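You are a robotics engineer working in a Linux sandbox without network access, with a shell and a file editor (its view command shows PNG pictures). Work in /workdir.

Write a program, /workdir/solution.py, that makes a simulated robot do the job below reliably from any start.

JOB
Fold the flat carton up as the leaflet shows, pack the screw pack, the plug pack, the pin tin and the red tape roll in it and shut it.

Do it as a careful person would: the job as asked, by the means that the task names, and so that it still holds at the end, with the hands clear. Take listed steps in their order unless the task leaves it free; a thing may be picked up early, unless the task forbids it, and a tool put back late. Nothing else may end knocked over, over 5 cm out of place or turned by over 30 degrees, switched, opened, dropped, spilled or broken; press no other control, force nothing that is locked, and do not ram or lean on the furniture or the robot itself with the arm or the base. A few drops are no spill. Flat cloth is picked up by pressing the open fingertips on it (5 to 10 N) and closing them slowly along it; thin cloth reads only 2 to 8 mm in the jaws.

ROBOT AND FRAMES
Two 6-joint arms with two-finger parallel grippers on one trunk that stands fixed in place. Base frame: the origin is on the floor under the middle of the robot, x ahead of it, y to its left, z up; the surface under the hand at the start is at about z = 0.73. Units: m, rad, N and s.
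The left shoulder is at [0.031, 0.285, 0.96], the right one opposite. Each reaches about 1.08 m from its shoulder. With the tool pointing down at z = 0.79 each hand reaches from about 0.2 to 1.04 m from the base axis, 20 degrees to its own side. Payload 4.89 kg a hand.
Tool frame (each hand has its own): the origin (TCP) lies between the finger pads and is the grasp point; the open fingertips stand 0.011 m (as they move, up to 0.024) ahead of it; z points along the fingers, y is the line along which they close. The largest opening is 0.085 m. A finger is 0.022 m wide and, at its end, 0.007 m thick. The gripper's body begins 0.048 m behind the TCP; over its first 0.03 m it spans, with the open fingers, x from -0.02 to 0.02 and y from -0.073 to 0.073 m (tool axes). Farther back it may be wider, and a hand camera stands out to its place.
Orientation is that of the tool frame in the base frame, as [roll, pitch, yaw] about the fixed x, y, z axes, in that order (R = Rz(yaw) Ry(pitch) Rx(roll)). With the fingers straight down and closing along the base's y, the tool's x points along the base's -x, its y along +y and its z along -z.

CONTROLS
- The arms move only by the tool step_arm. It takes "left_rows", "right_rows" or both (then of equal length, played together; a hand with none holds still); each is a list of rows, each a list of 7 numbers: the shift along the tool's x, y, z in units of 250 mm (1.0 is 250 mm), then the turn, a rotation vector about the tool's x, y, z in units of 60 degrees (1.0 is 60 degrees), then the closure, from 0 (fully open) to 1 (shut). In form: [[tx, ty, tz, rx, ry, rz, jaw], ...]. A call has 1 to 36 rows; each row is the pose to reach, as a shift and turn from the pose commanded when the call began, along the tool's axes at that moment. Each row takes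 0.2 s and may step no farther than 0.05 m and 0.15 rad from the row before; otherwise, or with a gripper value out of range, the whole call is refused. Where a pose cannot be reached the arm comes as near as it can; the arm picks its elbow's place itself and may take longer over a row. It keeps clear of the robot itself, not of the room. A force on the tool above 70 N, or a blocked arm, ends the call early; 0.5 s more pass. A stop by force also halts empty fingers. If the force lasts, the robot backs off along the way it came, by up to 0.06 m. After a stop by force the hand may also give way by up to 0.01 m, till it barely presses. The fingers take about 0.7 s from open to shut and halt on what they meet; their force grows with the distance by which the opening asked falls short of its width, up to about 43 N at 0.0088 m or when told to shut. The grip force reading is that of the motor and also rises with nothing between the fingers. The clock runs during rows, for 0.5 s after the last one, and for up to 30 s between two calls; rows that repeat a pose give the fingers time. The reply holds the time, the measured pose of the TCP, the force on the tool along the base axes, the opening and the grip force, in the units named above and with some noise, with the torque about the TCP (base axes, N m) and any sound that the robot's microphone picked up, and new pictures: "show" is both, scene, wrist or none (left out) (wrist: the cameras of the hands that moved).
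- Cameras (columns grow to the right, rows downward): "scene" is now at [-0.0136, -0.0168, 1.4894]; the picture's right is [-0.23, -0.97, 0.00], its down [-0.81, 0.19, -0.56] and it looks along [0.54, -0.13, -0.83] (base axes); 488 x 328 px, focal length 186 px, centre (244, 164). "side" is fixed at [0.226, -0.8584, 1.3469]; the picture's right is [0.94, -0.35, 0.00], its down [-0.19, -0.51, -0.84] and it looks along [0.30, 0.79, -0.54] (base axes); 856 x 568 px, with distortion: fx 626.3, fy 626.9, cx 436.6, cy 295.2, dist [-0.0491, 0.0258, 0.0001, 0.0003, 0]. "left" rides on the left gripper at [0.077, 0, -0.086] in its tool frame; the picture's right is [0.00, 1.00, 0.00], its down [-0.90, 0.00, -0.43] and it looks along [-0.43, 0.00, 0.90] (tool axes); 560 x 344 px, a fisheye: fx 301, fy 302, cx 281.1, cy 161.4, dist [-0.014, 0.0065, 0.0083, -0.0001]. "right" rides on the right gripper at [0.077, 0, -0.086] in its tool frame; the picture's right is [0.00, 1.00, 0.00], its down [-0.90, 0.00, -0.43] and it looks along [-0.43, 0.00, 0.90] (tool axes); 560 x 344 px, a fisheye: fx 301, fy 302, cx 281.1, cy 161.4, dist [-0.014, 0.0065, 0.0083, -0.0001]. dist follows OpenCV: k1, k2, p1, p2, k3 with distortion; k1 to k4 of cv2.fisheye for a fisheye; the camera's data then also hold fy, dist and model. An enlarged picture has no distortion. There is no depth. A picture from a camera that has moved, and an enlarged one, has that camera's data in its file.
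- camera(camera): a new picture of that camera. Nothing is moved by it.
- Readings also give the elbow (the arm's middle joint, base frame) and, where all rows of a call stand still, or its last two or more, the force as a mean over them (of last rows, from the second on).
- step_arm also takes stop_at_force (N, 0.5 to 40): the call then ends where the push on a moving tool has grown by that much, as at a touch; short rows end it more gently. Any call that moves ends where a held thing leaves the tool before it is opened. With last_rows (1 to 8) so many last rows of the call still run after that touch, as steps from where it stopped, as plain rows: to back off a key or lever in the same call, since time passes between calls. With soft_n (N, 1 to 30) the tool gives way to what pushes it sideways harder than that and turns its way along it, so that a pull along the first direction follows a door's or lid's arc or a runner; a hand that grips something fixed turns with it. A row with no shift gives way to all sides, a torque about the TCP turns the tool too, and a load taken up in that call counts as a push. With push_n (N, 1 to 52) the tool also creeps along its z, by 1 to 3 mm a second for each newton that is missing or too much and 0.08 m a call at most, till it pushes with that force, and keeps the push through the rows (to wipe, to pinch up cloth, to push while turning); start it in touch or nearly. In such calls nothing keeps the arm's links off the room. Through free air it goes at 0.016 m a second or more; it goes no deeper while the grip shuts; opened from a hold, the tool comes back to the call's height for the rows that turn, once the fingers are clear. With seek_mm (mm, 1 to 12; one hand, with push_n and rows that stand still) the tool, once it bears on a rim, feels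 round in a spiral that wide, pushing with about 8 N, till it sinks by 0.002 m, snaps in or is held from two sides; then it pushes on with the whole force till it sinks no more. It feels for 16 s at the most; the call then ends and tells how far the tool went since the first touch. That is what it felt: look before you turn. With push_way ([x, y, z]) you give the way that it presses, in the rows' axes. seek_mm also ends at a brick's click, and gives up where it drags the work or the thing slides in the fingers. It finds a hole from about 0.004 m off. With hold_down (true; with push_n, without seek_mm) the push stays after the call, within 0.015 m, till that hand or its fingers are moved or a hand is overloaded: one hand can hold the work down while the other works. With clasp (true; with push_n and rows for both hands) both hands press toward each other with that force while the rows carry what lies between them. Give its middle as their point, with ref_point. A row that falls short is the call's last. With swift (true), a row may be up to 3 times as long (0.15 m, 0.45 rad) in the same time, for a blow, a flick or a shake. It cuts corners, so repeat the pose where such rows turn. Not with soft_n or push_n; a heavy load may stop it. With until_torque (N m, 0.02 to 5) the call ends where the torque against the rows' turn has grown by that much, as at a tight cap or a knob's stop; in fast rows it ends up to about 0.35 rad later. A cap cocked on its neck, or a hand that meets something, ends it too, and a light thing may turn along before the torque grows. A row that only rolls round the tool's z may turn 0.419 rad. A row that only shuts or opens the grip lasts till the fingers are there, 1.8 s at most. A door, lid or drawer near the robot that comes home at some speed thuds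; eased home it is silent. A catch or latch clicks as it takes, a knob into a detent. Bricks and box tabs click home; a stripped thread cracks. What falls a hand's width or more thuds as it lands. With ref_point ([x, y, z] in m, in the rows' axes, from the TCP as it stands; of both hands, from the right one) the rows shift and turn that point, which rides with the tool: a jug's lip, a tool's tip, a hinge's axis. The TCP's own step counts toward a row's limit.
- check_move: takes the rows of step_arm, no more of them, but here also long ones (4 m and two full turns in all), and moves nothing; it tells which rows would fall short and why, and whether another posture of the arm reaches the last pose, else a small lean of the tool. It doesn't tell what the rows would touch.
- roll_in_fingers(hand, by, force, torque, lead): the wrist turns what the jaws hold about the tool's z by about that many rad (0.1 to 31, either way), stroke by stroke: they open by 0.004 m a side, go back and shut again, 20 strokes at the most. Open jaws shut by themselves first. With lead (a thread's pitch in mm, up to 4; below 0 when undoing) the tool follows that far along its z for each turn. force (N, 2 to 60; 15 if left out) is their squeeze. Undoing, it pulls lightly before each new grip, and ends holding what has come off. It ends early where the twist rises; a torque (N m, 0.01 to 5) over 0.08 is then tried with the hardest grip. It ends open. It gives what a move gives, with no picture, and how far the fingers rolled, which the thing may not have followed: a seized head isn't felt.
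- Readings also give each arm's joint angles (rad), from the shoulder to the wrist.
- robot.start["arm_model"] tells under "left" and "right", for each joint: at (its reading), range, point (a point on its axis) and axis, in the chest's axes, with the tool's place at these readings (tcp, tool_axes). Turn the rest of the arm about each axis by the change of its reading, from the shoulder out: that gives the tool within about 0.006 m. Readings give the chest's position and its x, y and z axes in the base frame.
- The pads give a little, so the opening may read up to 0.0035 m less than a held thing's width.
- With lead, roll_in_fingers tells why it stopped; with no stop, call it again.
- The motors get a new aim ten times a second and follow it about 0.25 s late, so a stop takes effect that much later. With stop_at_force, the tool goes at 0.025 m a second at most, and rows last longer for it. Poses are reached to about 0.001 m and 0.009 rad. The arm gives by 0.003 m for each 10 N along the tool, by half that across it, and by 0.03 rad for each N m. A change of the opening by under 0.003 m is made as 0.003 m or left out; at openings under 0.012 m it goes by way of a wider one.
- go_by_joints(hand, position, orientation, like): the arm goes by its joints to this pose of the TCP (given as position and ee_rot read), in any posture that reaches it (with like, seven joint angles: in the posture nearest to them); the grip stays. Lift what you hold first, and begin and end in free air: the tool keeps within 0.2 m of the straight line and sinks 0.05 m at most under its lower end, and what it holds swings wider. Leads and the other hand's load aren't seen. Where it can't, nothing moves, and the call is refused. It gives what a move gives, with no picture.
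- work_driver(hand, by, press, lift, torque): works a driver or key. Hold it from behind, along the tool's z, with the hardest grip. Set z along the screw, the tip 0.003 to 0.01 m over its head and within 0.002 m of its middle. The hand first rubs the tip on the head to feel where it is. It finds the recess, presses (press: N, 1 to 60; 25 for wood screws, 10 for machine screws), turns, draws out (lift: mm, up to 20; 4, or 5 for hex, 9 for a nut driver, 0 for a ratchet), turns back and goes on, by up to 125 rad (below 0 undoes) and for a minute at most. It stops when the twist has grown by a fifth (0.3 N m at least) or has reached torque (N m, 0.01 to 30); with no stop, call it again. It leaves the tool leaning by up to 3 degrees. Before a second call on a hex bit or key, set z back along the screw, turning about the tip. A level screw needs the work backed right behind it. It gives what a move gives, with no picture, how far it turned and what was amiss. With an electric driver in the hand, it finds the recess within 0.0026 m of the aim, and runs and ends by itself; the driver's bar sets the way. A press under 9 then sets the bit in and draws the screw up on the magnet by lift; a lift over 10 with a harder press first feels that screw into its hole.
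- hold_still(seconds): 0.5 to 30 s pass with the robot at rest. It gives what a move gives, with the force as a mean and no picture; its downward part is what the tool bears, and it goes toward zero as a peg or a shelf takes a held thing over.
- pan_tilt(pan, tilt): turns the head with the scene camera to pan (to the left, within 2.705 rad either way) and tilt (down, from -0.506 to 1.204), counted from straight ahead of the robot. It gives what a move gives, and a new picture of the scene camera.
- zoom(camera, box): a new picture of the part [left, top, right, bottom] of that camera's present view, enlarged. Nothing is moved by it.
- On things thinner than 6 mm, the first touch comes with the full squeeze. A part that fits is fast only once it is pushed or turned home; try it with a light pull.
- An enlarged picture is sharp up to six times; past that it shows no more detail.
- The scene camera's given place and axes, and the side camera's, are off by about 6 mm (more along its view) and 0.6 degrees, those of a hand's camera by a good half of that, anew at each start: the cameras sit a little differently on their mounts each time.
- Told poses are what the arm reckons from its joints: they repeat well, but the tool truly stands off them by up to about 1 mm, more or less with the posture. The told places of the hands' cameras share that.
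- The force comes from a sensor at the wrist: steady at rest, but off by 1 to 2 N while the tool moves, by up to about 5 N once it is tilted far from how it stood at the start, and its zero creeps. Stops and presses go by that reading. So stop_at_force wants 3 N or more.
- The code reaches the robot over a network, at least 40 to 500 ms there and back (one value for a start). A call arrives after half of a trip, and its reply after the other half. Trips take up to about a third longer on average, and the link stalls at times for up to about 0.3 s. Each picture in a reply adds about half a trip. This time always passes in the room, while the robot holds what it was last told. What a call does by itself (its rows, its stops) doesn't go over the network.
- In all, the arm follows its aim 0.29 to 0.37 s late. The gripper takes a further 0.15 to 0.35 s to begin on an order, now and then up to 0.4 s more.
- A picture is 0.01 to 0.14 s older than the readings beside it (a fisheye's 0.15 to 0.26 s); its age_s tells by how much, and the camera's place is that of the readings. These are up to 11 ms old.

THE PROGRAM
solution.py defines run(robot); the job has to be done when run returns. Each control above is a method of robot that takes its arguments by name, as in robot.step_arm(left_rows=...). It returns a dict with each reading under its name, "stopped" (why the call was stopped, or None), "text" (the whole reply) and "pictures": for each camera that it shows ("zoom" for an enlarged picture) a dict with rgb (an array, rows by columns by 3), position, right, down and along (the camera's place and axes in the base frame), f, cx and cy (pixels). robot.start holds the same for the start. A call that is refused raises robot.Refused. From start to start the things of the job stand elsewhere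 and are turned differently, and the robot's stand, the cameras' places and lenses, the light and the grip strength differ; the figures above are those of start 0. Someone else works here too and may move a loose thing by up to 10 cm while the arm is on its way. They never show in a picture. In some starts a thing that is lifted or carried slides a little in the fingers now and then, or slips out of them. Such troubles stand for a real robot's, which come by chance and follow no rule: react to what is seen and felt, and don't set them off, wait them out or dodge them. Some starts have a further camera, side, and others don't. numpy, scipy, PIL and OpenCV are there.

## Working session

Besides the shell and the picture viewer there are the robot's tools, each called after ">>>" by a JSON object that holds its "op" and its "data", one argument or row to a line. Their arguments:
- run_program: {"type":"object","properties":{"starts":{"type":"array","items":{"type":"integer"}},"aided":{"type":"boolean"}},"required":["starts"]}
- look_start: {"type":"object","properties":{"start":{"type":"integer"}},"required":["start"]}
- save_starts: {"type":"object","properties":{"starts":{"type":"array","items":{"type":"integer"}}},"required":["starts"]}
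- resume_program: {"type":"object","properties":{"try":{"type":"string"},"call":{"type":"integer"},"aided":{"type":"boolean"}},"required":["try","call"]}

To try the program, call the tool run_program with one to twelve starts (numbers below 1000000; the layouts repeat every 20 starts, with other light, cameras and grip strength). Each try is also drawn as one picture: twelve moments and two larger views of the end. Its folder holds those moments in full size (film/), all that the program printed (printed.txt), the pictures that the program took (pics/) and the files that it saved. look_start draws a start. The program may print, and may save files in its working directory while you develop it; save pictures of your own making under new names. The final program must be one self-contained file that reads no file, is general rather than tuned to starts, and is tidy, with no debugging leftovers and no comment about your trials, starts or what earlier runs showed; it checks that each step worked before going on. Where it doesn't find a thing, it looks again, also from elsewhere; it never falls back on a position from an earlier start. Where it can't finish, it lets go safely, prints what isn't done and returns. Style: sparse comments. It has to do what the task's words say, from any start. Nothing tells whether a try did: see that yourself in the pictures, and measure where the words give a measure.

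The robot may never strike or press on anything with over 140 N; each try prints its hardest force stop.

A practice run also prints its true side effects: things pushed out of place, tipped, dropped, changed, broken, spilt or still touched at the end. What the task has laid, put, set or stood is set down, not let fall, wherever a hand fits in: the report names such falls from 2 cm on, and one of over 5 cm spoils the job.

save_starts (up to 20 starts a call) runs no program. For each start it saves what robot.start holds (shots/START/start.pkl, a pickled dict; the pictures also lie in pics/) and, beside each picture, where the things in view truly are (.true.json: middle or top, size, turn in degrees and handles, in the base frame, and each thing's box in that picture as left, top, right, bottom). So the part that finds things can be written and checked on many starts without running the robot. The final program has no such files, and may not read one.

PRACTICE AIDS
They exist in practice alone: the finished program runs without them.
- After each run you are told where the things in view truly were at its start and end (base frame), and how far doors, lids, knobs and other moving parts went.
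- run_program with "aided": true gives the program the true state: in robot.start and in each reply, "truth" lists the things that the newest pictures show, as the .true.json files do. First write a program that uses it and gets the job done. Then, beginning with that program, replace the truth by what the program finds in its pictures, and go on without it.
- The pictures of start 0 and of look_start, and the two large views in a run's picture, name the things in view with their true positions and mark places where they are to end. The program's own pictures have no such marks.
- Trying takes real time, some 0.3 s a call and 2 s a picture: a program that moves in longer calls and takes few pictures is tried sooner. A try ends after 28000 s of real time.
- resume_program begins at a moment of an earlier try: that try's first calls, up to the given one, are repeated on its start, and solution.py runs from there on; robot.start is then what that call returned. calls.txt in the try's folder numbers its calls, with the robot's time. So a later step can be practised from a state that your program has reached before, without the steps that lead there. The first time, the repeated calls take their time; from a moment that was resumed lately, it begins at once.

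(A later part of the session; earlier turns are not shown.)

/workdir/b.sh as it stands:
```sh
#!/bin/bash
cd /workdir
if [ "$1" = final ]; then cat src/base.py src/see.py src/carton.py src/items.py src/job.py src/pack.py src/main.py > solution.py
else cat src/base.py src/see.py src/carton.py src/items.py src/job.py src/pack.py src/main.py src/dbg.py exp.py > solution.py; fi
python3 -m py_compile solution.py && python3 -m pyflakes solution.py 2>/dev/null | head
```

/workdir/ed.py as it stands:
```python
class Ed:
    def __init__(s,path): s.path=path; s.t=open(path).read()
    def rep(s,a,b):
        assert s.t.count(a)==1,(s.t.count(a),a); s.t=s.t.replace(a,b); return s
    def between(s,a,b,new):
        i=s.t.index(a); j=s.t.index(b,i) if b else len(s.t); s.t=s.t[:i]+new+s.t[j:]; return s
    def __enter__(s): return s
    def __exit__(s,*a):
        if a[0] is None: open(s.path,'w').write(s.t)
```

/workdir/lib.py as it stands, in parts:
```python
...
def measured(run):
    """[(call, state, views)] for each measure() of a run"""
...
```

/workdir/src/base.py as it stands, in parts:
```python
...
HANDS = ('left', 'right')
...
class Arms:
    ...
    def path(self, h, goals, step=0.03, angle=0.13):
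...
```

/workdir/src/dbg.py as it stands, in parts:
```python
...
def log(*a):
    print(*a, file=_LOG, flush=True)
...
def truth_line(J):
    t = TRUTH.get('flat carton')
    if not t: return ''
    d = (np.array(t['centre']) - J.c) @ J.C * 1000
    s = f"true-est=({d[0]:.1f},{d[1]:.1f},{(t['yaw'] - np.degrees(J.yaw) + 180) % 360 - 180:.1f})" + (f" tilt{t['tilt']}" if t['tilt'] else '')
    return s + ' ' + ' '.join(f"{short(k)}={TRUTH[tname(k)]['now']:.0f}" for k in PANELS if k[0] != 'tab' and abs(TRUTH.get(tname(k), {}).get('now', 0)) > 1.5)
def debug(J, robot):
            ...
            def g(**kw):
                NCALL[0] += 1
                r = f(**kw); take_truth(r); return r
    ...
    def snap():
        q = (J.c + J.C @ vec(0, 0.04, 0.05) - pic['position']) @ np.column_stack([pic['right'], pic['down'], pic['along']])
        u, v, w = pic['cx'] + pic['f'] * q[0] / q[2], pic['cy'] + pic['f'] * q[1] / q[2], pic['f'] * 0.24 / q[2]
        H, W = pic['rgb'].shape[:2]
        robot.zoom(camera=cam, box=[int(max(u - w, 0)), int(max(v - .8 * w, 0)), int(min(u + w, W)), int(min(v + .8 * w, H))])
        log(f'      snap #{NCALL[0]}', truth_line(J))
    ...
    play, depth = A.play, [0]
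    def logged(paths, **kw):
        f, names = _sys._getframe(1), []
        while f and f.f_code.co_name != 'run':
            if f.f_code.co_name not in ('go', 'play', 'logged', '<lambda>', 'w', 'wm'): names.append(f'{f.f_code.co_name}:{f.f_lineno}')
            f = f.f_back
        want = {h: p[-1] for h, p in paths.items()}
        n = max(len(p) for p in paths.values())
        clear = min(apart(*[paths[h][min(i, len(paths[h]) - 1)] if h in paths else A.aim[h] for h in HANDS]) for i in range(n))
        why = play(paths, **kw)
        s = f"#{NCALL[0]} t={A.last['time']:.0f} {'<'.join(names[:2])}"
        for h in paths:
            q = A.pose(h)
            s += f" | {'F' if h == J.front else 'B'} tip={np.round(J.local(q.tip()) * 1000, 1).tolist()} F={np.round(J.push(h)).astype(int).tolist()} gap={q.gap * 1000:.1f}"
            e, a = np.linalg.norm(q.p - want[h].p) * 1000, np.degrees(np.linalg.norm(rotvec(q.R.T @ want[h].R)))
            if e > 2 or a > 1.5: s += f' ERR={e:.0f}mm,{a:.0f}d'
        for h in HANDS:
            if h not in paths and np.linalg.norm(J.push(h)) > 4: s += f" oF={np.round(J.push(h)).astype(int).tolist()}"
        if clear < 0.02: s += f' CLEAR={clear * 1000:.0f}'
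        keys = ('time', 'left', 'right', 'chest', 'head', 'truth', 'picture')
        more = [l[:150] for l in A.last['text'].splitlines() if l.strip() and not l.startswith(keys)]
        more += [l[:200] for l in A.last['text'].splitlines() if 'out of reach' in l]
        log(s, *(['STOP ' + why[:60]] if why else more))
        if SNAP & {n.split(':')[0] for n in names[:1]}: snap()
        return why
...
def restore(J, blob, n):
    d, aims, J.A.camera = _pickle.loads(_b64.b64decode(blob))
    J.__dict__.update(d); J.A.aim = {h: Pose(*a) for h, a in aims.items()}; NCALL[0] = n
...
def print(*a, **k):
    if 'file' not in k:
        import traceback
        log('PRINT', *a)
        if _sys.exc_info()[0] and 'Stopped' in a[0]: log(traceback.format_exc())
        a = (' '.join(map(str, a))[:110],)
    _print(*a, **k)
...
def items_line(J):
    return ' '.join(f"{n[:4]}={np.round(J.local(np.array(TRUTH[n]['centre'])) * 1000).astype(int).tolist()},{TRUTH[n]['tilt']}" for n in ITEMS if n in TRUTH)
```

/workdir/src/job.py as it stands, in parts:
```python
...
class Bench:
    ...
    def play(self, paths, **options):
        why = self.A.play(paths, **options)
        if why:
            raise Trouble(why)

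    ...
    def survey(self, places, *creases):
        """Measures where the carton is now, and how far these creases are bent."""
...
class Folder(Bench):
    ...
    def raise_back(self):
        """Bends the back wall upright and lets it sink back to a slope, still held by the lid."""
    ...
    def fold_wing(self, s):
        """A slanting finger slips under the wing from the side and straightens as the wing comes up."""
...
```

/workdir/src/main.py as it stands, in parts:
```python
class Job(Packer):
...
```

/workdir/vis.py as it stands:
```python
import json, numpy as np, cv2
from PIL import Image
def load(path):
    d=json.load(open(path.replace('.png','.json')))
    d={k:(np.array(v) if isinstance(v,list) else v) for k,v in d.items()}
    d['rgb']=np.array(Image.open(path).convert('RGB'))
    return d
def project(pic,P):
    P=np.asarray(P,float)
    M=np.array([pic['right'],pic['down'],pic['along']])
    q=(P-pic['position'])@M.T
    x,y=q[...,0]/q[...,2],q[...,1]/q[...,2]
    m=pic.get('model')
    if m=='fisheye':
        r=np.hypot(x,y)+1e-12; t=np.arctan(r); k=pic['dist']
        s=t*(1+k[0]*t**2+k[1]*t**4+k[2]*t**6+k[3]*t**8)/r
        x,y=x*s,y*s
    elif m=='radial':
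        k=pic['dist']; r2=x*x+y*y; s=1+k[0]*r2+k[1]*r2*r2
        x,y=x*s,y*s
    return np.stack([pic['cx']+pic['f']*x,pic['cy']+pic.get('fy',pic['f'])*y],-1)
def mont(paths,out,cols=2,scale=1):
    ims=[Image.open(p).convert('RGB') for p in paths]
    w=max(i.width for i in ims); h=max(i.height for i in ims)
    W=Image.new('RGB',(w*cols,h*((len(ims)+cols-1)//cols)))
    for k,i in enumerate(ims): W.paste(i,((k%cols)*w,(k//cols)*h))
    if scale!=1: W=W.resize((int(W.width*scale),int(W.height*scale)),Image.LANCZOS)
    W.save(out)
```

View /workdir/pics/m.png

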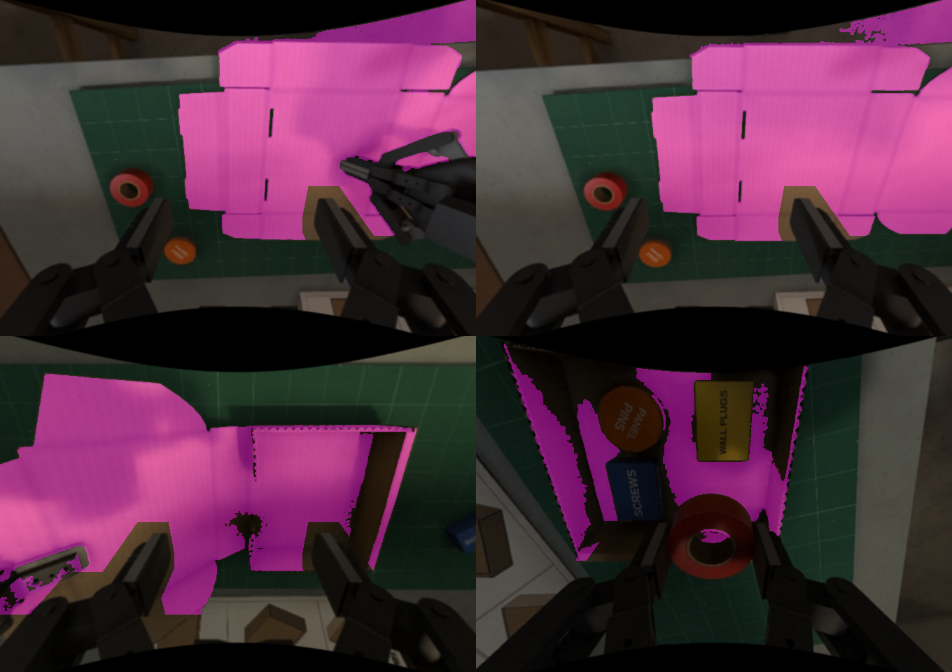

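```bash
cd /workdir && python3 - <<'E'
from ed import Ed
with Ed('src/dbg.py') as e:
    e.rep("def logged(paths, **kw):","def logged(paths, *args, **kw):")
    e.rep("why = play(paths, **kw)","why = play(paths, *args, **kw)")
E
cat > res.py <<'E'
"""res.py RUN CALL  < body   -> exp.py that resumes at the state saved at this (logged) call; prints the call number to resume from"""
import sys,pickle,base64,re
from lib import measured
run,c=sys.argv[1],int(sys.argv[2])
S=pickle.load(open(f'runs/{run}/states.pkl','rb')); M,pic=measured(run)
body=''.join('    '+l for l in sys.stdin.read().splitlines(True))
open('exp.py','w').write(f"def run(robot):\n    J = Job(robot); restore(J, {base64.b64encode(pickle.dumps(S[c]))!r}, {c})\n    F, B = J.front, J.back; far, near = J.sides\n{body}\n    log('END', truth_line(J), items_line(J))\n")
t=re.search(rf'#{c} t=(\d+)',open(f'runs/{run}/log.txt').read()).group(1)
print('t',t,'pic',pic.get(c)); print([l[:70] for l in open(f'runs/{run}/calls.txt') if re.match(rf'\s*({c-1}|{c}|{c+1})\b',l)])
E
python3 res.py 044_start10 140 <<'E'
go=J.go
def slow(h,g,*a,**k):
    if isinstance(g,list) and len(g)>8:
        for i in range(0,len(g),3): go(h,g[i:i+3],*a,**k); (J.snap() if i>=21 or len(g)<20 else None)
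    else: go(h,g,*a,**k)
J.go=slow
J.fold_wing(far); J.snap()
E
bash b.sh
```

```text
t 364 pic 175
['139 361.5 s step_arm\n', '140 364.4 s step_arm\n', '141 368.1 s step_arm\n']
```

>>> {"op": "resume_program", "data": {
  "try": "044_start10",
  "call": 140,
  "aided": true
}}

```text
start 10: the program crashed; ended at 365 s after 0 calls; force stops 0; side effects: flat box lid is still touched; flat box flap is still touched; picture: runs/045_start10/film.png
truly, at the start (base frame, m): flat carton middle [0.573, 0.092, 0.743], turned -180.0 degrees; screw pack middle [0.623, 0.333, 0.752], turned 131.0 degrees; flat carton inside top [0.573, 0.09, 0.745], turned -180.0 degrees; plug pack middle [0.662, 0.436, 0.748], turned -85.0 degrees; pin tin middle [0.59, -0.277, 0.751], turned 165.0 degrees; red tape roll middle [0.603, -0.39, 0.748], turned -169.0 degrees; flat carton lid flap middle [0.573, -0.206, 0.743], turned to 0.0 degrees (shut 90.0, open 0.0); flat carton right lid wing middle [0.472, -0.115, 0.743], turned to 0.0 degrees (shut 90.0, open 0.0); flat carton lid middle [0.573, -0.112, 0.743], turned to 0.0 degrees (shut 90.0, open 0.0); flat carton left lid wing middle [0.674, -0.115, 0.743], turned to 0.0 degrees (shut 90.0, open 0.0); flat carton inner wall middle [0.573, 0.252, 0.743], turned to 0.0 degrees (shut 90.0, open 0.0); flat carton back wall middle [0.573, -0.013, 0.743], turned to -0.0 degrees (shut 90.0, open 0.0); flat carton right back ear middle [0.462, -0.012, 0.743], turned to 0.0 degrees (shut 90.0, open 0.0); flat carton wall top middle [0.573, 0.224, 0.743], turned to 0.0 degrees (shut 90.0, open 0.0); flat carton front wall middle [0.573, 0.196, 0.743], turned to -0.0 degrees (shut 90.0, open 0.0); flat carton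 left front ear middle [0.685, 0.197, 0.743], turned to -0.0 degrees (shut 90.0, open 0.0)
truly, at the end (base frame, m): flat carton middle [0.573, 0.094, 0.744], turned -180.0 degrees; screw pack middle [0.623, 0.333, 0.752], turned 131.0 degrees; flat carton inside top [0.573, 0.092, 0.745], turned -180.0 degrees; plug pack middle [0.663, 0.438, 0.747], turned -87.0 degrees; pin tin middle [0.59, -0.277, 0.751], turned 165.0 degrees; red tape roll middle [0.603, -0.391, 0.748], turned -169.0 degrees; flat carton lid flap middle [0.575, -0.142, 0.894], turned to -0.2 degrees (shut 90.0, open 0.0); flat carton lid middle [0.575, -0.077, 0.826], turned to 10.7 degrees (shut 90.0, open 0.0); flat carton right lid wing middle [0.473, -0.08, 0.829], turned to 0.0 degrees (shut 90.0, open 0.0); flat carton left lid wing middle [0.676, -0.079, 0.828], turned to 0.0 degrees (shut 90.0, open 0.0); flat carton right back ear middle [0.515, 0.02, 0.769], turned to 94.7 degrees (shut 90.0, open 0.0); flat carton right side middle [0.487, 0.094, 0.769], turned to 90.5 degrees (shut 90.0, open 0.0); flat carton wall top middle [0.573, 0.17, 0.794], turned to 92.4 degrees (shut 90.0, open 0.0); flat carton back wall middle [0.574, -0.005, 0.758], turned to 35.4 degrees (shut 90.0, open 0.0); flat carton left back ear middle [0.632, 0.02, 0.768], turned to 93.1 degrees (shut 90.0, open 0.0); flat carton inner wall middle [0.573, 0.166, 0.769], turned to 86.8 degrees (shut 90.0, open 0.0)
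truly, parts that move: flat carton lid flap turns from 90 (shut) to 0 (open) degrees: 0 at the start, -3.8 to 2.4 on the way, -0.2 at the end; flat carton right lid wing turns from 90 (shut) to 0 (open) degrees: 0 at the start, 0 to 0 on the way, 0 at the end; flat carton lid turns from 90 (shut) to 0 (open) degrees: 0 at the start, -0.9 to 25.6 on the way, 10.7 at the end; flat carton left lid wing turns from 90 (shut) to 0 (open) degrees: 0 at the start, 0 to 0 on the way, 0 at the end; flat carton inner wall turns from 90 (shut) to 0 (open) degrees: 0 at the start, 0 to 110 on the way, 86.8 at the end; flat carton back wall turns from 90 (shut) to 0 (open) degrees: -0 at the start, -0 to 35.4 on the way, 35.4 at the end; flat carton right back ear turns from 90 (shut) to 0 (open) degrees: 0 at the start, -68.2 to 161.4 on the way, 94.7 at the end; flat carton wall top turns from 90 (shut) to 0 (open) degrees: 0 at the start, 0 to 98.4 on the way, 92.4 at the end
Dp4rUPBytHP/bGEfEKpmM/H2PuVfZ1ar85fZEXxRNAP/C6AUYlfkk/aGLOBYWsZD+UdJRidYwGYW5nbGVzlH2UKIwIYmFjayBlYXKUSwGGlGgEjAZzY2FsYXKUk5RoEIwCZjiUiYiHlFKUKEsDaBROTk5K/////0r/////SwB0lGJDCAAAAAAAQFVAlIaUUpRoIUr/////hpRoJGgnQwjhE6Jp605VQJSGlFKUjAVmcm9udJRHQFZgAAAAAACMCWZyb250IGVhcpRLAYaUR0BWkzMzMzMzaDFK/////4aUR0BWkzMzMzMzjARzaWRllEsBhpRHQFaTMzMzMzNoNEr/////hpRHQFaTMzMzMzOMA3RvcJRLXIwFaW5uZXKUS1iMBGJhY2uUaCRoJ0MIxv63EZ+NQUCUhpRSlIwDbGlklGgkaCdDCNGWDiKHFBpAlIaUUpR1jARmaXJtlI+UKGgxSwGGlGgwaDhoN2g0SwGGlGgxSv////+GlGg0Sv////+GlJCMBmxvYWRlZJROjAFjlGgGaAlLAIWUaAuHlFKUKEsBSwOFlGgTiUMYyX7FACJc4j83W0ZBAF24P1hj3pPIyOc/lHSUYowDeWF3lGgkaCdDCHKk4lS5JglAlIaUUpSMAUOUaAZoCUsAhZRoC4eUUpQoSwFLA0sDhpRoE4lDSGiyvWD6/++/8rl6XQH4Yj8AAAAAAAAAAPK5el0B+GK/aLK9YPr/778AAAAAAAAAAAAAAAAAAAAAAAAAAAAAAAAAAAAAAADwP5R0lGJoMGgDaDloGIwFc2lkZXOUSv////9LAYaUjARuZWFylGgGaAlLAIWUaAuHlFKUKEsBSwOFlGgTiUMYAAAAAAAA8D8AAAAAAAAAAAAAAAAAAAAAlHSUYowHdXByaWdodJRoBmgJSwCFlGgLh5RSlChLAUsDSwOGlGgTiUNIAAAAAAAA8D8AAAAAAAAAAAAAAAAAAACAAAAAAAAAAAAAAAAAAADwvwAAAAAAAACAAAAAAAAAAAAAAAAAAAAAAAAAAAAAAPC/lHSUYowHc2lnaHRlZJR9lIwGcGFja2VylGgDjAVtYXRfeJRoJGgnQwhVjZduEoPgP5SGlFKUjAdjbGlja2VklIh1fZQoaANoBmgJSwCFlGgLh5RSlChLAUsDhZRoE4lDGFOWIY51ceE/j+TyH9Jvrz+8lpAPejbtP5R0lGJoBmgJSwCFlGgLh5RSlChLAUsDSwOGlGgTiUNIhrLoWSjz778TVoB+k9o0P5CUE3ZFqKy/9daK5mynOj+Y6Q0+/f/vP55pKC9xuFm/IMDpOjKorD/+AIJQmQ1av0q6jN4l8++/lHSUYkc/tcKPXCj1w4eUaBhoBmgJSwCFlGgLh5RSlChLAUsDhZRoE4lDGIQ26gkiY+I/iPsH7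bpAwb/X+yuUlFPsP5R0lGJoBmgJSwCFlGgLh5RSlChLAUsDSwOGlGgTiUNIh8No1f7/77+BnXkKLdxIPxWPRzLQAUg/7z5ycp9HUT9JhNsP1ATnP1JLdWGjOuY/PQhD9L6+5DsSc+AwpDrmPzlNpebUBOe/lHSUYkcAAAAAAAAAAIeUdX2UKGgDaAZoCUsAhZRoC4eUUpQoSwFLA4WUaBOJQxiDu1uGZ4izP1nZ8f4onSy/BZItq8jctb+UdJRiaAZoCUsAhZRoC4eUUpQoSwFLA0sDhpRoE4lDSIon2W5C+Uk/JeYYeI7k7L/gMJtS3IHbvyHFnbsBAPA/Xpl5iS9p676x2xLF8UxgP/J97MGOnF2/fOhRNdiB279d4LBYkeTsP5R0lGKGlGgYaAZoCUsAhZRoC4eUUpQoSwFLA4WUaBOJQxhL4liBJMizP6Aiu6VXe0E/OpfajqcNtr+UdJRiaAZoCUsAhZRoC4eUUpQoSwFLA0sDhpRoE4lDSMdxzJHiglU/b7cVMsvg7L+dL11HBo/bv5zVU378/+8/dM+QY9MqHL9W9Iqf+TJsP/S/YgHMQGq/IepwWQuP27/QPWpRyODsP5R0lGKGlHWHlC4=', 140)
  File "solution.py", line 1276, in _new
    _init(self, robot); debug(self, robot); JOB.append(self)
    ~~~~~^^^^^^^^^^^^^
  File "solution.py", line 934, in __init__
    super().__init__(robot)
    ~~~~~~~~~~~~~~~~^^^^^^^
  File "solution.py", line 465, in __init__
    self.A = Arms(robot)
             ~~~~^^^^^^^
  File "solution.py", line 96, in __init__
    pic = robot.start['pictures'][h]
          ~~~~~~~~~~~~~~~~~~~~~~~^^^
KeyError: 'right'
```

```bash
cd /workdir && python3 - <<'E'
from ed import Ed
with Ed('res.py') as e:
    e.rep('''f"def run(robot):\\n    J = Job(robot); restore(J, {base64.b64encode(pickle.dumps(S[c]))!r}, {c})''','''f"BLOB = {base64.b64encode(pickle.dumps(S[c]))!r}\\ndef run(robot):\\n    P = robot.start['pictures']; one = next(iter(P.values()))\\n    for h in HANDS: P.setdefault(h, one)\\n    P['side'] = {side!r}; P['side']['rgb'] = np.zeros(P['side']['rgb'])\\n    J = Job(robot); restore(J, BLOB, {c}); J.cam = {cam!r}''')
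    e.rep("body=''","""import os,json,cv2
cam='side' if os.path.exists(f'runs/{run}/pics/000_side.png') else 'scene'
from vis import load
p=load(f'runs/{run}/pics/000_{cam}.png'); side={k:(list(map(float,p[k])) if k in('position','right','down','along') else float(p[k])) for k in ('position','right','down','along','f','cx','cy')}|{'rgb':p['rgb'].shape}
body=''""")
with Ed('src/dbg.py') as e:
    e.rep("robot.zoom(camera=cam,","robot.zoom(camera=getattr(J, 'cam', cam),")
E
grep -n SURVEY -B1 runs/044_start10/log.txt | grep look | cut -c1-30 | sed -n '9,14p'
python3 res.py 044_start10 128 <<'E'
go=J.go
def slow(h,g,*a,**k):
    if isinstance(g,list) and len(g)>5:
        for i in range(0,len(g),3): go(h,g[i:i+3],*a,**k); (J.snap() if i>=21 or len(g)<20 else None)
    else: go(h,g,*a,**k)
J.go=slow
J.raise_back(); J.survey({F:0.03})
J.fold_wing(far); J.snap()
E
bash b.sh
```

```text
119-#115 t=285 look:535<look_o
127-#123 t=313 look:535<look_o
132-#128 t=333 look:535<look_o
144-#140 t=364 look:535<look_o
149-#145 t=390 look:535<look_o
154-#150 t=416 look:535<look_o
t 333 pic 161
['127 331.1 s step_arm\n', '128 333.4 s step_arm\n', '129 337.3 s step_arm\n']
```

>>> {"op": "resume_program", "data": {
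  "try": "044_start10",
  "call": 128,
  "aided": true
}}

```text
start 10: the program ran to its end; ended at 407 s after 48 calls; force stops 0; side effects: flat box lid is still touched; flat box flap is still touched; picture: runs/046_start10/film.png
truly, at the start (base frame, m): flat carton middle [0.573, 0.092, 0.743], turned -180.0 degrees; screw pack middle [0.623, 0.333, 0.752], turned 131.0 degrees; flat carton inside top [0.573, 0.09, 0.745], turned -180.0 degrees; plug pack middle [0.662, 0.436, 0.748], turned -85.0 degrees; pin tin middle [0.59, -0.277, 0.751], turned 165.0 degrees; red tape roll middle [0.603, -0.39, 0.748], turned -169.0 degrees; flat carton lid flap middle [0.573, -0.206, 0.743], turned to 0.0 degrees (shut 90.0, open 0.0); flat carton right lid wing middle [0.472, -0.115, 0.743], turned to 0.0 degrees (shut 90.0, open 0.0); flat carton lid middle [0.573, -0.112, 0.743], turned to 0.0 degrees (shut 90.0, open 0.0); flat carton left lid wing middle [0.674, -0.115, 0.743], turned to 0.0 degrees (shut 90.0, open 0.0); flat carton inner wall middle [0.573, 0.252, 0.743], turned to 0.0 degrees (shut 90.0, open 0.0); flat carton back wall middle [0.573, -0.013, 0.743], turned to -0.0 degrees (shut 90.0, open 0.0); flat carton right back ear middle [0.462, -0.012, 0.743], turned to 0.0 degrees (shut 90.0, open 0.0); flat carton wall top middle [0.573, 0.224, 0.743], turned to 0.0 degrees (shut 90.0, open 0.0); flat carton front wall middle [0.573, 0.196, 0.743], turned to -0.0 degrees (shut 90.0, open 0.0); flat carton left front ear middle [0.685, 0.197, 0.743], turned to -0.0 degrees (shut 90.0, open 0.0)
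truly, at the end (base frame, m): flat carton middle [0.574, 0.092, 0.743], turned -180.0 degrees; screw pack middle [0.623, 0.333, 0.752], turned 131.0 degrees; flat carton inside top [0.574, 0.09, 0.745], turned -180.0 degrees; plug pack middle [0.663, 0.439, 0.747], turned -88.0 degrees; pin tin middle [0.59, -0.277, 0.751], turned 165.0 degrees; red tape roll middle [0.603, -0.391, 0.748], turned -169.0 degrees; flat carton lid flap middle [0.575, -0.144, 0.896], turned to 0.1 degrees (shut 90.0, open 0.0); flat carton lid middle [0.575, -0.078, 0.828], turned to 7.8 degrees (shut 90.0, open 0.0); flat carton left lid wing middle [0.655, -0.067, 0.843], turned to 96.9 degrees (shut 90.0, open 0.0); flat carton right lid wing middle [0.474, -0.081, 0.83], turned to 0.0 degrees (shut 90.0, open 0.0); flat carton left back ear middle [0.633, 0.018, 0.768], turned to 93.1 degrees (shut 90.0, open 0.0); flat carton back wall middle [0.575, -0.007, 0.759], turned to 38.2 degrees (shut 90.0, open 0.0); flat carton left side middle [0.661, 0.092, 0.769], turned to 90.5 degrees (shut 90.0, open 0.0); flat carton right back ear middle [0.516, 0.018, 0.768], turned to 94.7 degrees (shut 90.0, open 0.0); flat carton leaflet middle [0.863, 0.039, 0.863], turned -89.0 degrees; flat carton board middle [0.583, 0.02, 0.736], turned -90.0 degrees
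truly, parts that move: flat carton lid flap turns from 90 (shut) to 0 (open) degrees: 0 at the start, -2.6 to 2.4 on the way, 0.1 at the end; flat carton right lid wing turns from 90 (shut) to 0 (open) degrees: 0 at the start, 0 to 0 on the way, 0 at the end; flat carton lid turns from 90 (shut) to 0 (open) degrees: 0 at the start, -0.9 to 19.4 on the way, 7.8 at the end; flat carton left lid wing turns from 90 (shut) to 0 (open) degrees: 0 at the start, 0 to 162.5 on the way, 96.9 at the end; flat carton inner wall turns from 90 (shut) to 0 (open) degrees: 0 at the start, 0 to 110 on the way, 86.9 at the end; flat carton back wall turns from 90 (shut) to 0 (open) degrees: -0 at the start, -0 to 38.9 on the way, 38.2 at the end; flat carton right back ear turns from 90 (shut) to 0 (open) degrees: 0 at the start, -68.2 to 161.4 on the way, 94.7 at the end; flat carton wall top turns from 90 (shut) to 0 (open) degrees: 0 at the start, 0 to 98.4 on the way, 92.3 at the end
```

```bash
cd /workdir && sed -E 's/ (fr|to|in|s\+|s-|fe\+|fe-|be\+|be-)=[-0-9]+//g; s/<[a-z_]+:[0-9]+//' runs/046_start10/log.txt | cut -c1-150
```

```text
#129 t=337 slow:1304 | B tip=[0.1, 332.8, 216.3] F=[-1, 0, 2] gap=69.3
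#130 t=339 slow:1304 | F tip=[-0.0, -85.2, 19.9] F=[0, 0, -1] gap=9.6
#131 t=341 slow:1304 | B tip=[-0.1, 265.6, 144.0] F=[0, 0, 1] gap=69.3
#132 t=344 take_lid:829 | F tip=[0.4, -75.1, 20.3] F=[0, 1, 0] gap=9.6 | B tip=[-0.1, 231.4, 151.8] F=[-1, 0, 2] gap=29.7
#133 t=346 slow:1304 | B tip=[0.3, 206.0, 127.7] F=[0, -1, 2] gap=24.0
#134 t=348 slow:1304 | B tip=[0.1, 207.9, 126.9] F=[-1, -4, 1] gap=3.3 oF=[0, 4, 0]
#135 t=350 slow:1303 | B tip=[0.2, 170.7, 156.0] F=[-1, -4, 2] gap=3.3 oF=[1, 4, -1]
      snap #136 true-est=(-0.2,-1.0,0.1) li=11 fl=-2
#137 t=352 slow:1303 | B tip=[0.3, 127.2, 174.3] F=[1, -4, 1] gap=3.3
      snap #138 true-est=(-0.2,-0.0,0.1) li=9 fl=-2
#139 t=353 slow:1303 | B tip=[0.5, 80.0, 180.3] F=[0, -4, 0] gap=3.3
      snap #140 true-est=(-0.2,-0.0,0.1) li=8 fl=-2
#142 t=360 slow:1303 | B tip=[-0.2, 150.0, 166.3] F=[-1, -2, 0] gap=2.7
      snap #143 true-est=(-0.2,1.0,0.1) li=6
#144 t=362 slow:1303 | B tip=[0.0, 209.3, 125.9] F=[0, -2, 0] gap=2.7
      snap #145 true-est=(0.8,-0.0,0.1) li=7
#146 t=364 slow:1304 | F tip=[0.2, -75.6, 20.8] F=[0, 0, 0] gap=30.3
#147 t=365 slow:1304 | F tip=[0.3, -75.7, 100.5] F=[1, 1, 0] gap=30.3
#148 t=368 look:535 | F tip=[29.7, 29.4, 159.4] F=[0, 1, 0] gap=85.0
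   SURVEY moved=(0.1,-1.6,0.0) share=0.96 ba=38 li=7 || true-est=(0.7,1.6,0.0) ba=38 li=8
#149 t=372 slow:1304 | F tip=[-126.7, 214.8, 86.2] F=[0, 1, -2] gap=0.0
#150 t=374 slow:1303 | F tip=[-128.1, 203.0, 96.7] F=[2, 0, -2] gap=0.0
#151 t=375 slow:1303 | F tip=[-128.0, 195.6, 103.6] F=[6, -1, 1] gap=0.0 oF=[-6, 1, -1]
#152 t=376 slow:1303 | F tip=[-124.1, 187.1, 111.6] F=[7, 1, 0] gap=0.0 oF=[-6, 0, 0]
#153 t=378 slow:1303 | F tip=[-118.1, 180.0, 118.6] F=[5, 1, -1] gap=0.0 oF=[-5, -1, 0]
#154 t=379 slow:1303 | F tip=[-110.2, 175.1, 124.2] F=[4, 1, 0] gap=0.0 oF=[-4, 0, 0]
#155 t=381 slow:1303 | F tip=[-99.5, 170.8, 128.5] F=[4, 0, 0] gap=0.0
#156 t=382 slow:1303 | F tip=[-89.6, 168.4, 129.7] F=[5, -1, -1] gap=0.0 oF=[-4, 1, 0]
#157 t=384 slow:1303 | F tip=[-80.5, 167.4, 130.9] F=[5, 1, -2] gap=0.0 oF=[-5, 0, 1]
      snap #158 true-est=(3.7,0.6,1.0) ba=39 li=7 w-=111
#159 t=386 slow:1303 | F tip=[-70.3, 169.8, 128.9] F=[4, 1, -2] gap=0.0 oF=[-4, -1, 1]
      snap #160 true-est=(3.7,0.6,1.0) ba=39 li=7 w-=127
#161 t=388 slow:1303 | F tip=[-61.4, 174.5, 125.2] F=[3, 2, -3] gap=0.0
      snap #162 true-est=(2.7,0.6,1.0) ba=38 li=8 w-=142
#163 t=389 slow:1303 | F tip=[-54.3, 180.7, 118.6] F=[2, 2, -4] gap=0.0
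      snap #164 true-est=(1.7,0.6,0.0) ba=37 li=8 w-=157
#165 t=391 slow:1303 | F tip=[-52.8, 183.2, 116.5] F=[0, 3, -4] gap=0.0
      snap #166 true-est=(0.7,0.6,0.0) ba=38 li=8 w-=162
#168 t=400 slow:1303 | F tip=[-69.5, 169.9, 128.9] F=[1, 2, -2] gap=0.0
      snap #169 true-est=(-0.3,1.6,0.0) ba=38 li=8 w-=129
#170 t=402 slow:1303 | F tip=[-88.6, 168.2, 130.0] F=[0, 1, -2] gap=0.0
      snap #171 true-est=(0.7,0.6,0.0) ba=38 li=8 w-=100
#172 t=404 slow:1303 | F tip=[-109.1, 175.5, 124.3] F=[0, 1, -2] gap=0.0
      snap #173 true-est=(0.7,0.6,0.0) ba=38 li=8 w-=97
#174 t=406 slow:1303 | F tip=[-108.9, 124.5, 172.2] F=[0, 1, -1] gap=0.0
      snap #175 true-est=(0.7,0.6,0.0) ba=38 li=8 w-=97
      snap #176 true-est=(0.7,0.6,0.0) ba=38 li=8 w-=97
END true-est=(0.7,0.6,0.0) ba=38 li=8 w-=97 scre=[-48, -240, 9],0 plug=[-88, -346, 4],15 pin =[-15, 370, 8],0 red =[-28, 484, 5],22
```

```bash
cd /workdir && wc -l src/*.py && cat src/base.py src/see.py
```

```text
    10 src/aid.py
   157 src/base.py
    92 src/carton.py
   123 src/dbg.py
    34 src/exp_042.py
   329 src/fold.py
   329 src/fold_v1_works.py
    60 src/items.py
   489 src/job.py
   384 src/job_042.py
   107 src/main.py
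   135 src/pack.py
   116 src/pack_042.py
   129 src/see.py
  1079 src/sol_042.py
  3573 total
"""Folds a flat mailer carton, packs four things in it and shuts it."""
import re

import cv2
import numpy as np
from scipy.spatial.transform import Rotation as Rot

HANDS = ('left', 'right')
X, Y, Z = np.eye(3)
MM = 0.001
TABLE = 0.73
OPEN = 0.085
FINGER_W, FINGER_T = 11 * MM, 6.5 * MM  # half width, thickness
HALF = 1.5 * MM  # half the card's thickness
rad = np.radians


class Trouble(Exception):
    pass


def vec(*a):
    return np.array(a, float)


def unit(v):
    return v / np.linalg.norm(v)


def turn(axis, angle):
    return Rot.from_rotvec(unit(axis) * angle).as_matrix()


def rotvec(R):
    return Rot.from_matrix(R).as_rotvec()


def swing(d, n, deg):
    """The direction d, turned towards n."""
    return d * np.cos(rad(deg)) + n * np.sin(rad(deg))


def frame(z, x):
    """Tool axes with the fingers along z and the camera towards x."""
    z = unit(z)
    x = unit(x - (x @ z) * z)
    return np.column_stack([x, np.cross(z, x), z])


def blend(a, b, n):
    return [np.add(a, k * np.subtract(b, a)) for k in np.arange(1, n + 1) / n]


def tip_reach(gap):
    """How far the fingertips stand ahead of the TCP at this opening."""
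    s = (gap / 2 - 0.005) / 0.057
    return 0.0105 + 0.057 * (np.sqrt(1 - s * s) - 0.753)


def hand_boxes(gap):
    """The hand as boxes in the tool's frame, each a middle and half its size: fingers, links, body, camera."""
    w, boxes = gap / 2 / MM, []
    for s in (1, -1):
        boxes += [((0, s * (w + 4.5), (tip_reach(gap) / MM - 27) / 2), (11, 4.5, (tip_reach(gap) / MM + 27) / 2)),
                  ((0, s * (w + 7), -37), (13, 14, 11))]
    boxes += [((0, 0, -63), (20, 45 + 0.66 * w, 15)), ((0, 0, -170), (42, 42, 92)), ((55, 0, -95), (45, 25, 25))]
    return np.array(boxes) * MM


class Pose:
    def __init__(self, p, R, gap):
        self.p, self.R, self.gap = np.array(p, float), np.array(R, float), float(gap)

    def moved(self, d=(0, 0, 0), gap=None):
        return Pose(self.p + d, self.R, self.gap if gap is None else gap)

    def turned(self, point, Q):
        return Pose(point + Q @ (self.p - point), Q @ self.R, self.gap)

    def towards(self, o, t):
        R = self.R @ Rot.from_rotvec(t * rotvec(self.R.T @ o.R)).as_matrix()
        return Pose(self.p + t * (o.p - self.p), R, self.gap + t * (o.gap - self.gap))

    def tip(self):
        return self.p + self.R[:, 2] * tip_reach(self.gap)


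class Arms:
    """Moves the hands through poses given in the base frame."""

    def __init__(self, robot):
        self.robot, self.last, self.heard = robot, robot.start, ''
        self.aim = {h: self.pose(h) for h in HANDS}
        self.camera = {}
        for h, q in self.aim.items():
            pic = robot.start['pictures'][h]
            axes = np.column_stack([pic['right'], pic['down'], pic['along']])
            self.camera[h] = q.R.T @ (pic['position'] - q.p), q.R.T @ axes

    def pose(self, h):
        R = Rot.from_euler('xyz', self.last[h + '_ee_rot']).as_matrix()
        return Pose(self.last[h + '_position'], R, self.gap(h))

    def gap(self, h):
        return min(self.last[h + '_finger_gap'], OPEN)

    def sync(self, h):
        self.aim[h] = self.pose(h).moved(gap=self.aim[h].gap)

    def rows(self, h, poses):
        a = self.aim[h]
        return [[*map(float, a.R.T @ (q.p - a.p) / 0.25), *map(float, rotvec(a.R.T @ q.R) / rad(60)),
                 float(np.clip(1 - q.gap / OPEN, 0, 1))] for q in poses]

    def path(self, h, goals, step=0.03, angle=0.13):
        out, a = [], self.aim[h]
        for b in goals if isinstance(goals, list) else [goals]:
            n = max(np.linalg.norm(b.p - a.p) / step, np.linalg.norm(rotvec(a.R.T @ b.R)) / angle, 1)
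            n = int(np.ceil(n - 1e-6))
            out += [a.towards(b, (i + 1) / n) for i in range(n)]
            a = b
        return out

    def play(self, paths, carrying=False, show='none', tries=10, **options):
        """Returns why the move was stopped, or None.

        It goes on after a row that falls short, and after card that slides off the fingers."""
        n = max(len(p) for p in paths.values())
        paths = {h: p + [p[-1]] * (n - len(p)) for h, p in paths.items()}
        for i in range(0, n, 36):
            rows = {h + '_rows': self.rows(h, p[i:i + 36]) for h, p in paths.items()}
            self.last = self.robot.step_arm(**rows, show=show if i + 36 >= n else 'none', **options)
            self.heard += self.last['text']
            stop, short = self.last['stopped'], re.search(r'out of reach.*', self.last['text'])
            why = stop or (short and short.group())
            for h, p in paths.items():
                self.aim[h] = p[i:i + 36][-1]
                if why:
                    self.sync(h)
            if why:
                row = re.search(r'row (\d+)', why)
                if not row or not tries or (stop and (carrying or 'left the tool' not in stop)):
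                    return why
                i = min(i + int(row.group(1)) - 1 + (0 if stop else 2), n - 1)
                rest = {h: self.path(h, p[i:]) for h, p in paths.items()}
                return self.play(rest, carrying, show, tries - 1 if i < n - 1 else 0, **options)
        return None

    def wait(self, seconds):
        self.last = self.robot.hold_still(seconds=seconds)

    def looking(self, h, eye, along, top):
        """The pose that puts the hand's camera at eye, looking along, with the picture's top towards top."""
        offset, axes = self.camera[h]
        down = -unit(top - (top @ along) * along)
        R = np.column_stack([np.cross(down, along), down, along]) @ axes.T
        return Pose(eye - R @ offset, R, OPEN)


# Ranges of hue and saturation. A second range is the colour as it looks in a glare.
COLOURS = {'card': [(24, 46, 0.30, 0.64)], 'mat': [(110, 185, 0.25, 1)],
           'screw pack': [(200, 245, 0.28, 1)], 'plug pack': [(37, 62, 0.60, 1), (47, 75, 0.30, 1)],
           'pin tin': [(13, 30, 0.62, 1), (12, 21, 0.33, 1)], 'red tape roll': [(-14, 12, 0.42, 1)]}


class View:
    """A hand camera's picture without its distortion."""
    SIZE, FOCAL, CENTRE = (800, 520), 300.0, vec(400, 250)

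    def __init__(self, pic, hand, pose):
        self.hand, self.p = hand, np.array(pic['position'], float)
        self.R = np.column_stack([pic['right'], pic['down'], pic['along']])
        lens = np.array([[pic['f'], 0, pic['cx']], [0, pic['fy'], pic['cy']], [0, 0, 1]], float)
        plain = np.array([[self.FOCAL, 0, self.CENTRE[0]], [0, self.FOCAL, self.CENTRE[1]], [0, 0, 1]])
        maps = cv2.fisheye.initUndistortRectifyMap(lens, np.array(pic['dist'], float), np.eye(3), plain,
                                                   self.SIZE, cv2.CV_32FC1)
        rgb = cv2.remap(np.asarray(pic['rgb'], np.float32) / 255, *maps, cv2.INTER_LINEAR)
        signs = np.array([(x, y, z) for x in (-1, 1) for y in (-1, 1) for z in (-1, 1)])
        own = [(middle + signs * half) @ pose.R.T + pose.p for middle, half in hand_boxes(pose.gap)[:5]]
        own = cv2.dilate(np.uint8(self.draw(own, np.zeros(6))), np.ones((21, 21), np.uint8))
        self.seen = (cv2.erode(np.uint8(rgb.max(2) > 0), np.ones((5, 5), np.uint8)) > 0) & (own == 0)
        self.rgb = cv2.GaussianBlur(rgb, (0, 0), 0.7)
        self.hsv = cv2.cvtColor(self.rgb, cv2.COLOR_RGB2HSV)

    def mask(self, name):
        h, s, v = cv2.split(self.hsv)
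        fits = [((h - h0) % 360 < h1 - h0) & (s > s0) & (s <= s1) for h0, h1, s0, s1 in COLOURS[name]]
        return np.any(fits, 0) & (v > (0.06 if name == 'mat' else 0.13))

    def votes(self, expected=None):
        """How much each pixel speaks for card. Dark ones may be the other hand in front of it."""
        card = self.mask('card')
        if expected is not None:
            labels = cv2.connectedComponents(cv2.morphologyEx(np.uint8(card), cv2.MORPH_OPEN, np.ones((3, 3), np.uint8)))[1]
            card &= (np.bincount(labels[expected], minlength=labels.max() + 1) > 200)[labels] & (labels > 0)
        return np.float32(np.where(card, 1, np.where(self.mask('mat'), -1, -0.5 * (self.hsv[..., 2] > 0.25))) * self.seen)

    def project(self, points, mount):
        """mount: how the camera truly sits off its told place, as a shift and a turn."""
        q = ((points - self.p) @ self.R - mount[:3]) @ Rot.from_rotvec(mount[3:]).as_matrix()
        return self.CENTRE + self.FOCAL * q[..., :2] / np.maximum(q[..., 2:], 0.01)

    def on_plane(self, pixel, z, mount):
        ray = self.R @ Rot.from_rotvec(mount[3:]).apply([*(pixel - self.CENTRE) / self.FOCAL, 1])
        eye = self.p + self.R @ mount[:3]
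        return eye + ray * (z - eye[2]) / min(ray[2], -1e-3)

    def draw(self, solids, mount):
        image = np.zeros(self.SIZE[::-1], np.uint8)
        for s in solids:
            hull = cv2.convexHull(np.int32(16 * self.project(s, mount).clip(-2000, 2000)))
            cv2.fillConvexPoly(image, hull, 1, shift=4)
        return image > 0

    def outline(self, solids, mount):
        """Points of the silhouette of convex solids, each as two corners and a share, with their normals."""
        ends, shares, first = [], [], 0
        corners = self.project(np.vstack(solids), mount)
        for s in solids:
            hull = first + cv2.convexHull(np.float32(corners[first:first + len(s)]), returnPoints=False).ravel()
            for i, j in zip(hull, np.roll(hull, -1)):
                n = int(min(np.linalg.norm(corners[j] - corners[i]), 600) / 5 + 0.7)
                ends += [(i, j)] * n
                shares += list((np.arange(n) + 0.5) / max(n, 1))
            first += len(s)
        ends, shares = np.array(ends, int).reshape(-1, 2), np.array(shares)[:, None]
        along = corners[ends[:, 1]] - corners[ends[:, 0]]
        normals = along[:, ::-1] * (1, -1) / np.linalg.norm(along, axis=1, keepdims=True)
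        at = self.project(between(np.vstack(solids), ends, shares), mount)
        free = ~sample(self.draw(solids, mount), at, normals, np.arange(2, 8.0)).any(1)
        free &= sample(self.seen, at, normals, np.arange(-4, 5.0, 4)).all(1)
        return ends[free], shares[free], at[free], normals[free]

    def edges(self, name, at, normals, reach):
        """How far along each normal the colour ends; nan where it doesn't."""
        steps = np.arange(-reach - 3, reach + 3.1, 0.5)
        mask = self.mask(name)
        shade = self.rgb @ np.float32([1, -0.5, -0.5]) if name == 'card' else np.float32(mask)
        inside, level = (sample(a, at, normals, steps) for a in (mask, shade))
        fall = (level[:, :-2] - level[:, 2:]).clip(0)
        blur = cv2.GaussianBlur(fall, (9, 1), 1.5)[:, 5:-5] * (inside[:, :-12] > 0.7) * (inside[:, 12:] < 0.3)
        near = np.abs(steps[1:-1] - steps[6:-6][blur.argmax(1), None]) <= 2
        weight = near * fall ** 2 + 1e-12
        return np.where(blur.max(1) > 0.012, weight @ steps[1:-1] / weight.sum(1), np.nan)


def between(corners, ends, shares):
    return corners[ends[:, 0]] * (1 - shares) + corners[ends[:, 1]] * shares


def sample(image, at, normals, steps):
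    if not len(at):
        return np.zeros((0, len(steps)), np.float32)
    grid = np.float32(at[:, None] + normals[:, None] * steps[:, None])
    return cv2.remap(np.float32(image), grid, None, cv2.INTER_LINEAR)


def fit(views, name, model, guess, spread, reaches=(12, 6, 3, 3)):
    """Fits a model's silhouette to pictures. model(x) gives convex solids and the cameras' mounts.

    Returns x, its uncertainty, and the share of the outline that was found in its place."""
    step, guess, spread = np.zeros(len(guess)), np.array(guess, float), np.array(spread, float)
    for reach in reaches:
        solids, mounts = model(guess + spread * step)
        found, total = [], 0
        for view in views:
            ends, shares, at, normals = view.outline(solids, mounts[view.hand])
            if len(at):
                off = view.edges(name, at, normals, reach)
                ok = np.isfinite(off)
                found.append((view, ends[ok], shares[ok], (at + off[:, None] * normals)[ok], normals[ok]))
                total += len(at)

        def misses(step):
            solids, mounts = model(guess + spread * step)
            corners = np.vstack(solids)
            return np.concatenate([[]] + [((v.project(between(corners, e, s), mounts[v.hand]) - at) * n).sum(1)
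                                          for v, e, s, at, n in found])
        for _ in range(5):
            miss = misses(step)
            slope = np.column_stack([(misses(step + 1e-3 * e) - miss) / 1e-3 for e in np.eye(len(step))])
            weight = 0.25 / (1 + (miss / (0.3 * reach)) ** 2)
            stiff = (slope.T * weight) @ slope + np.eye(len(step))
            step = step - np.linalg.solve(stiff, slope.T @ (weight * miss) + step)
    share = (np.abs(misses(step)) < 1.5).sum() / max(total, 1)
    return guess + spread * step, spread * np.sqrt(np.diag(np.linalg.inv(stiff))), share
```

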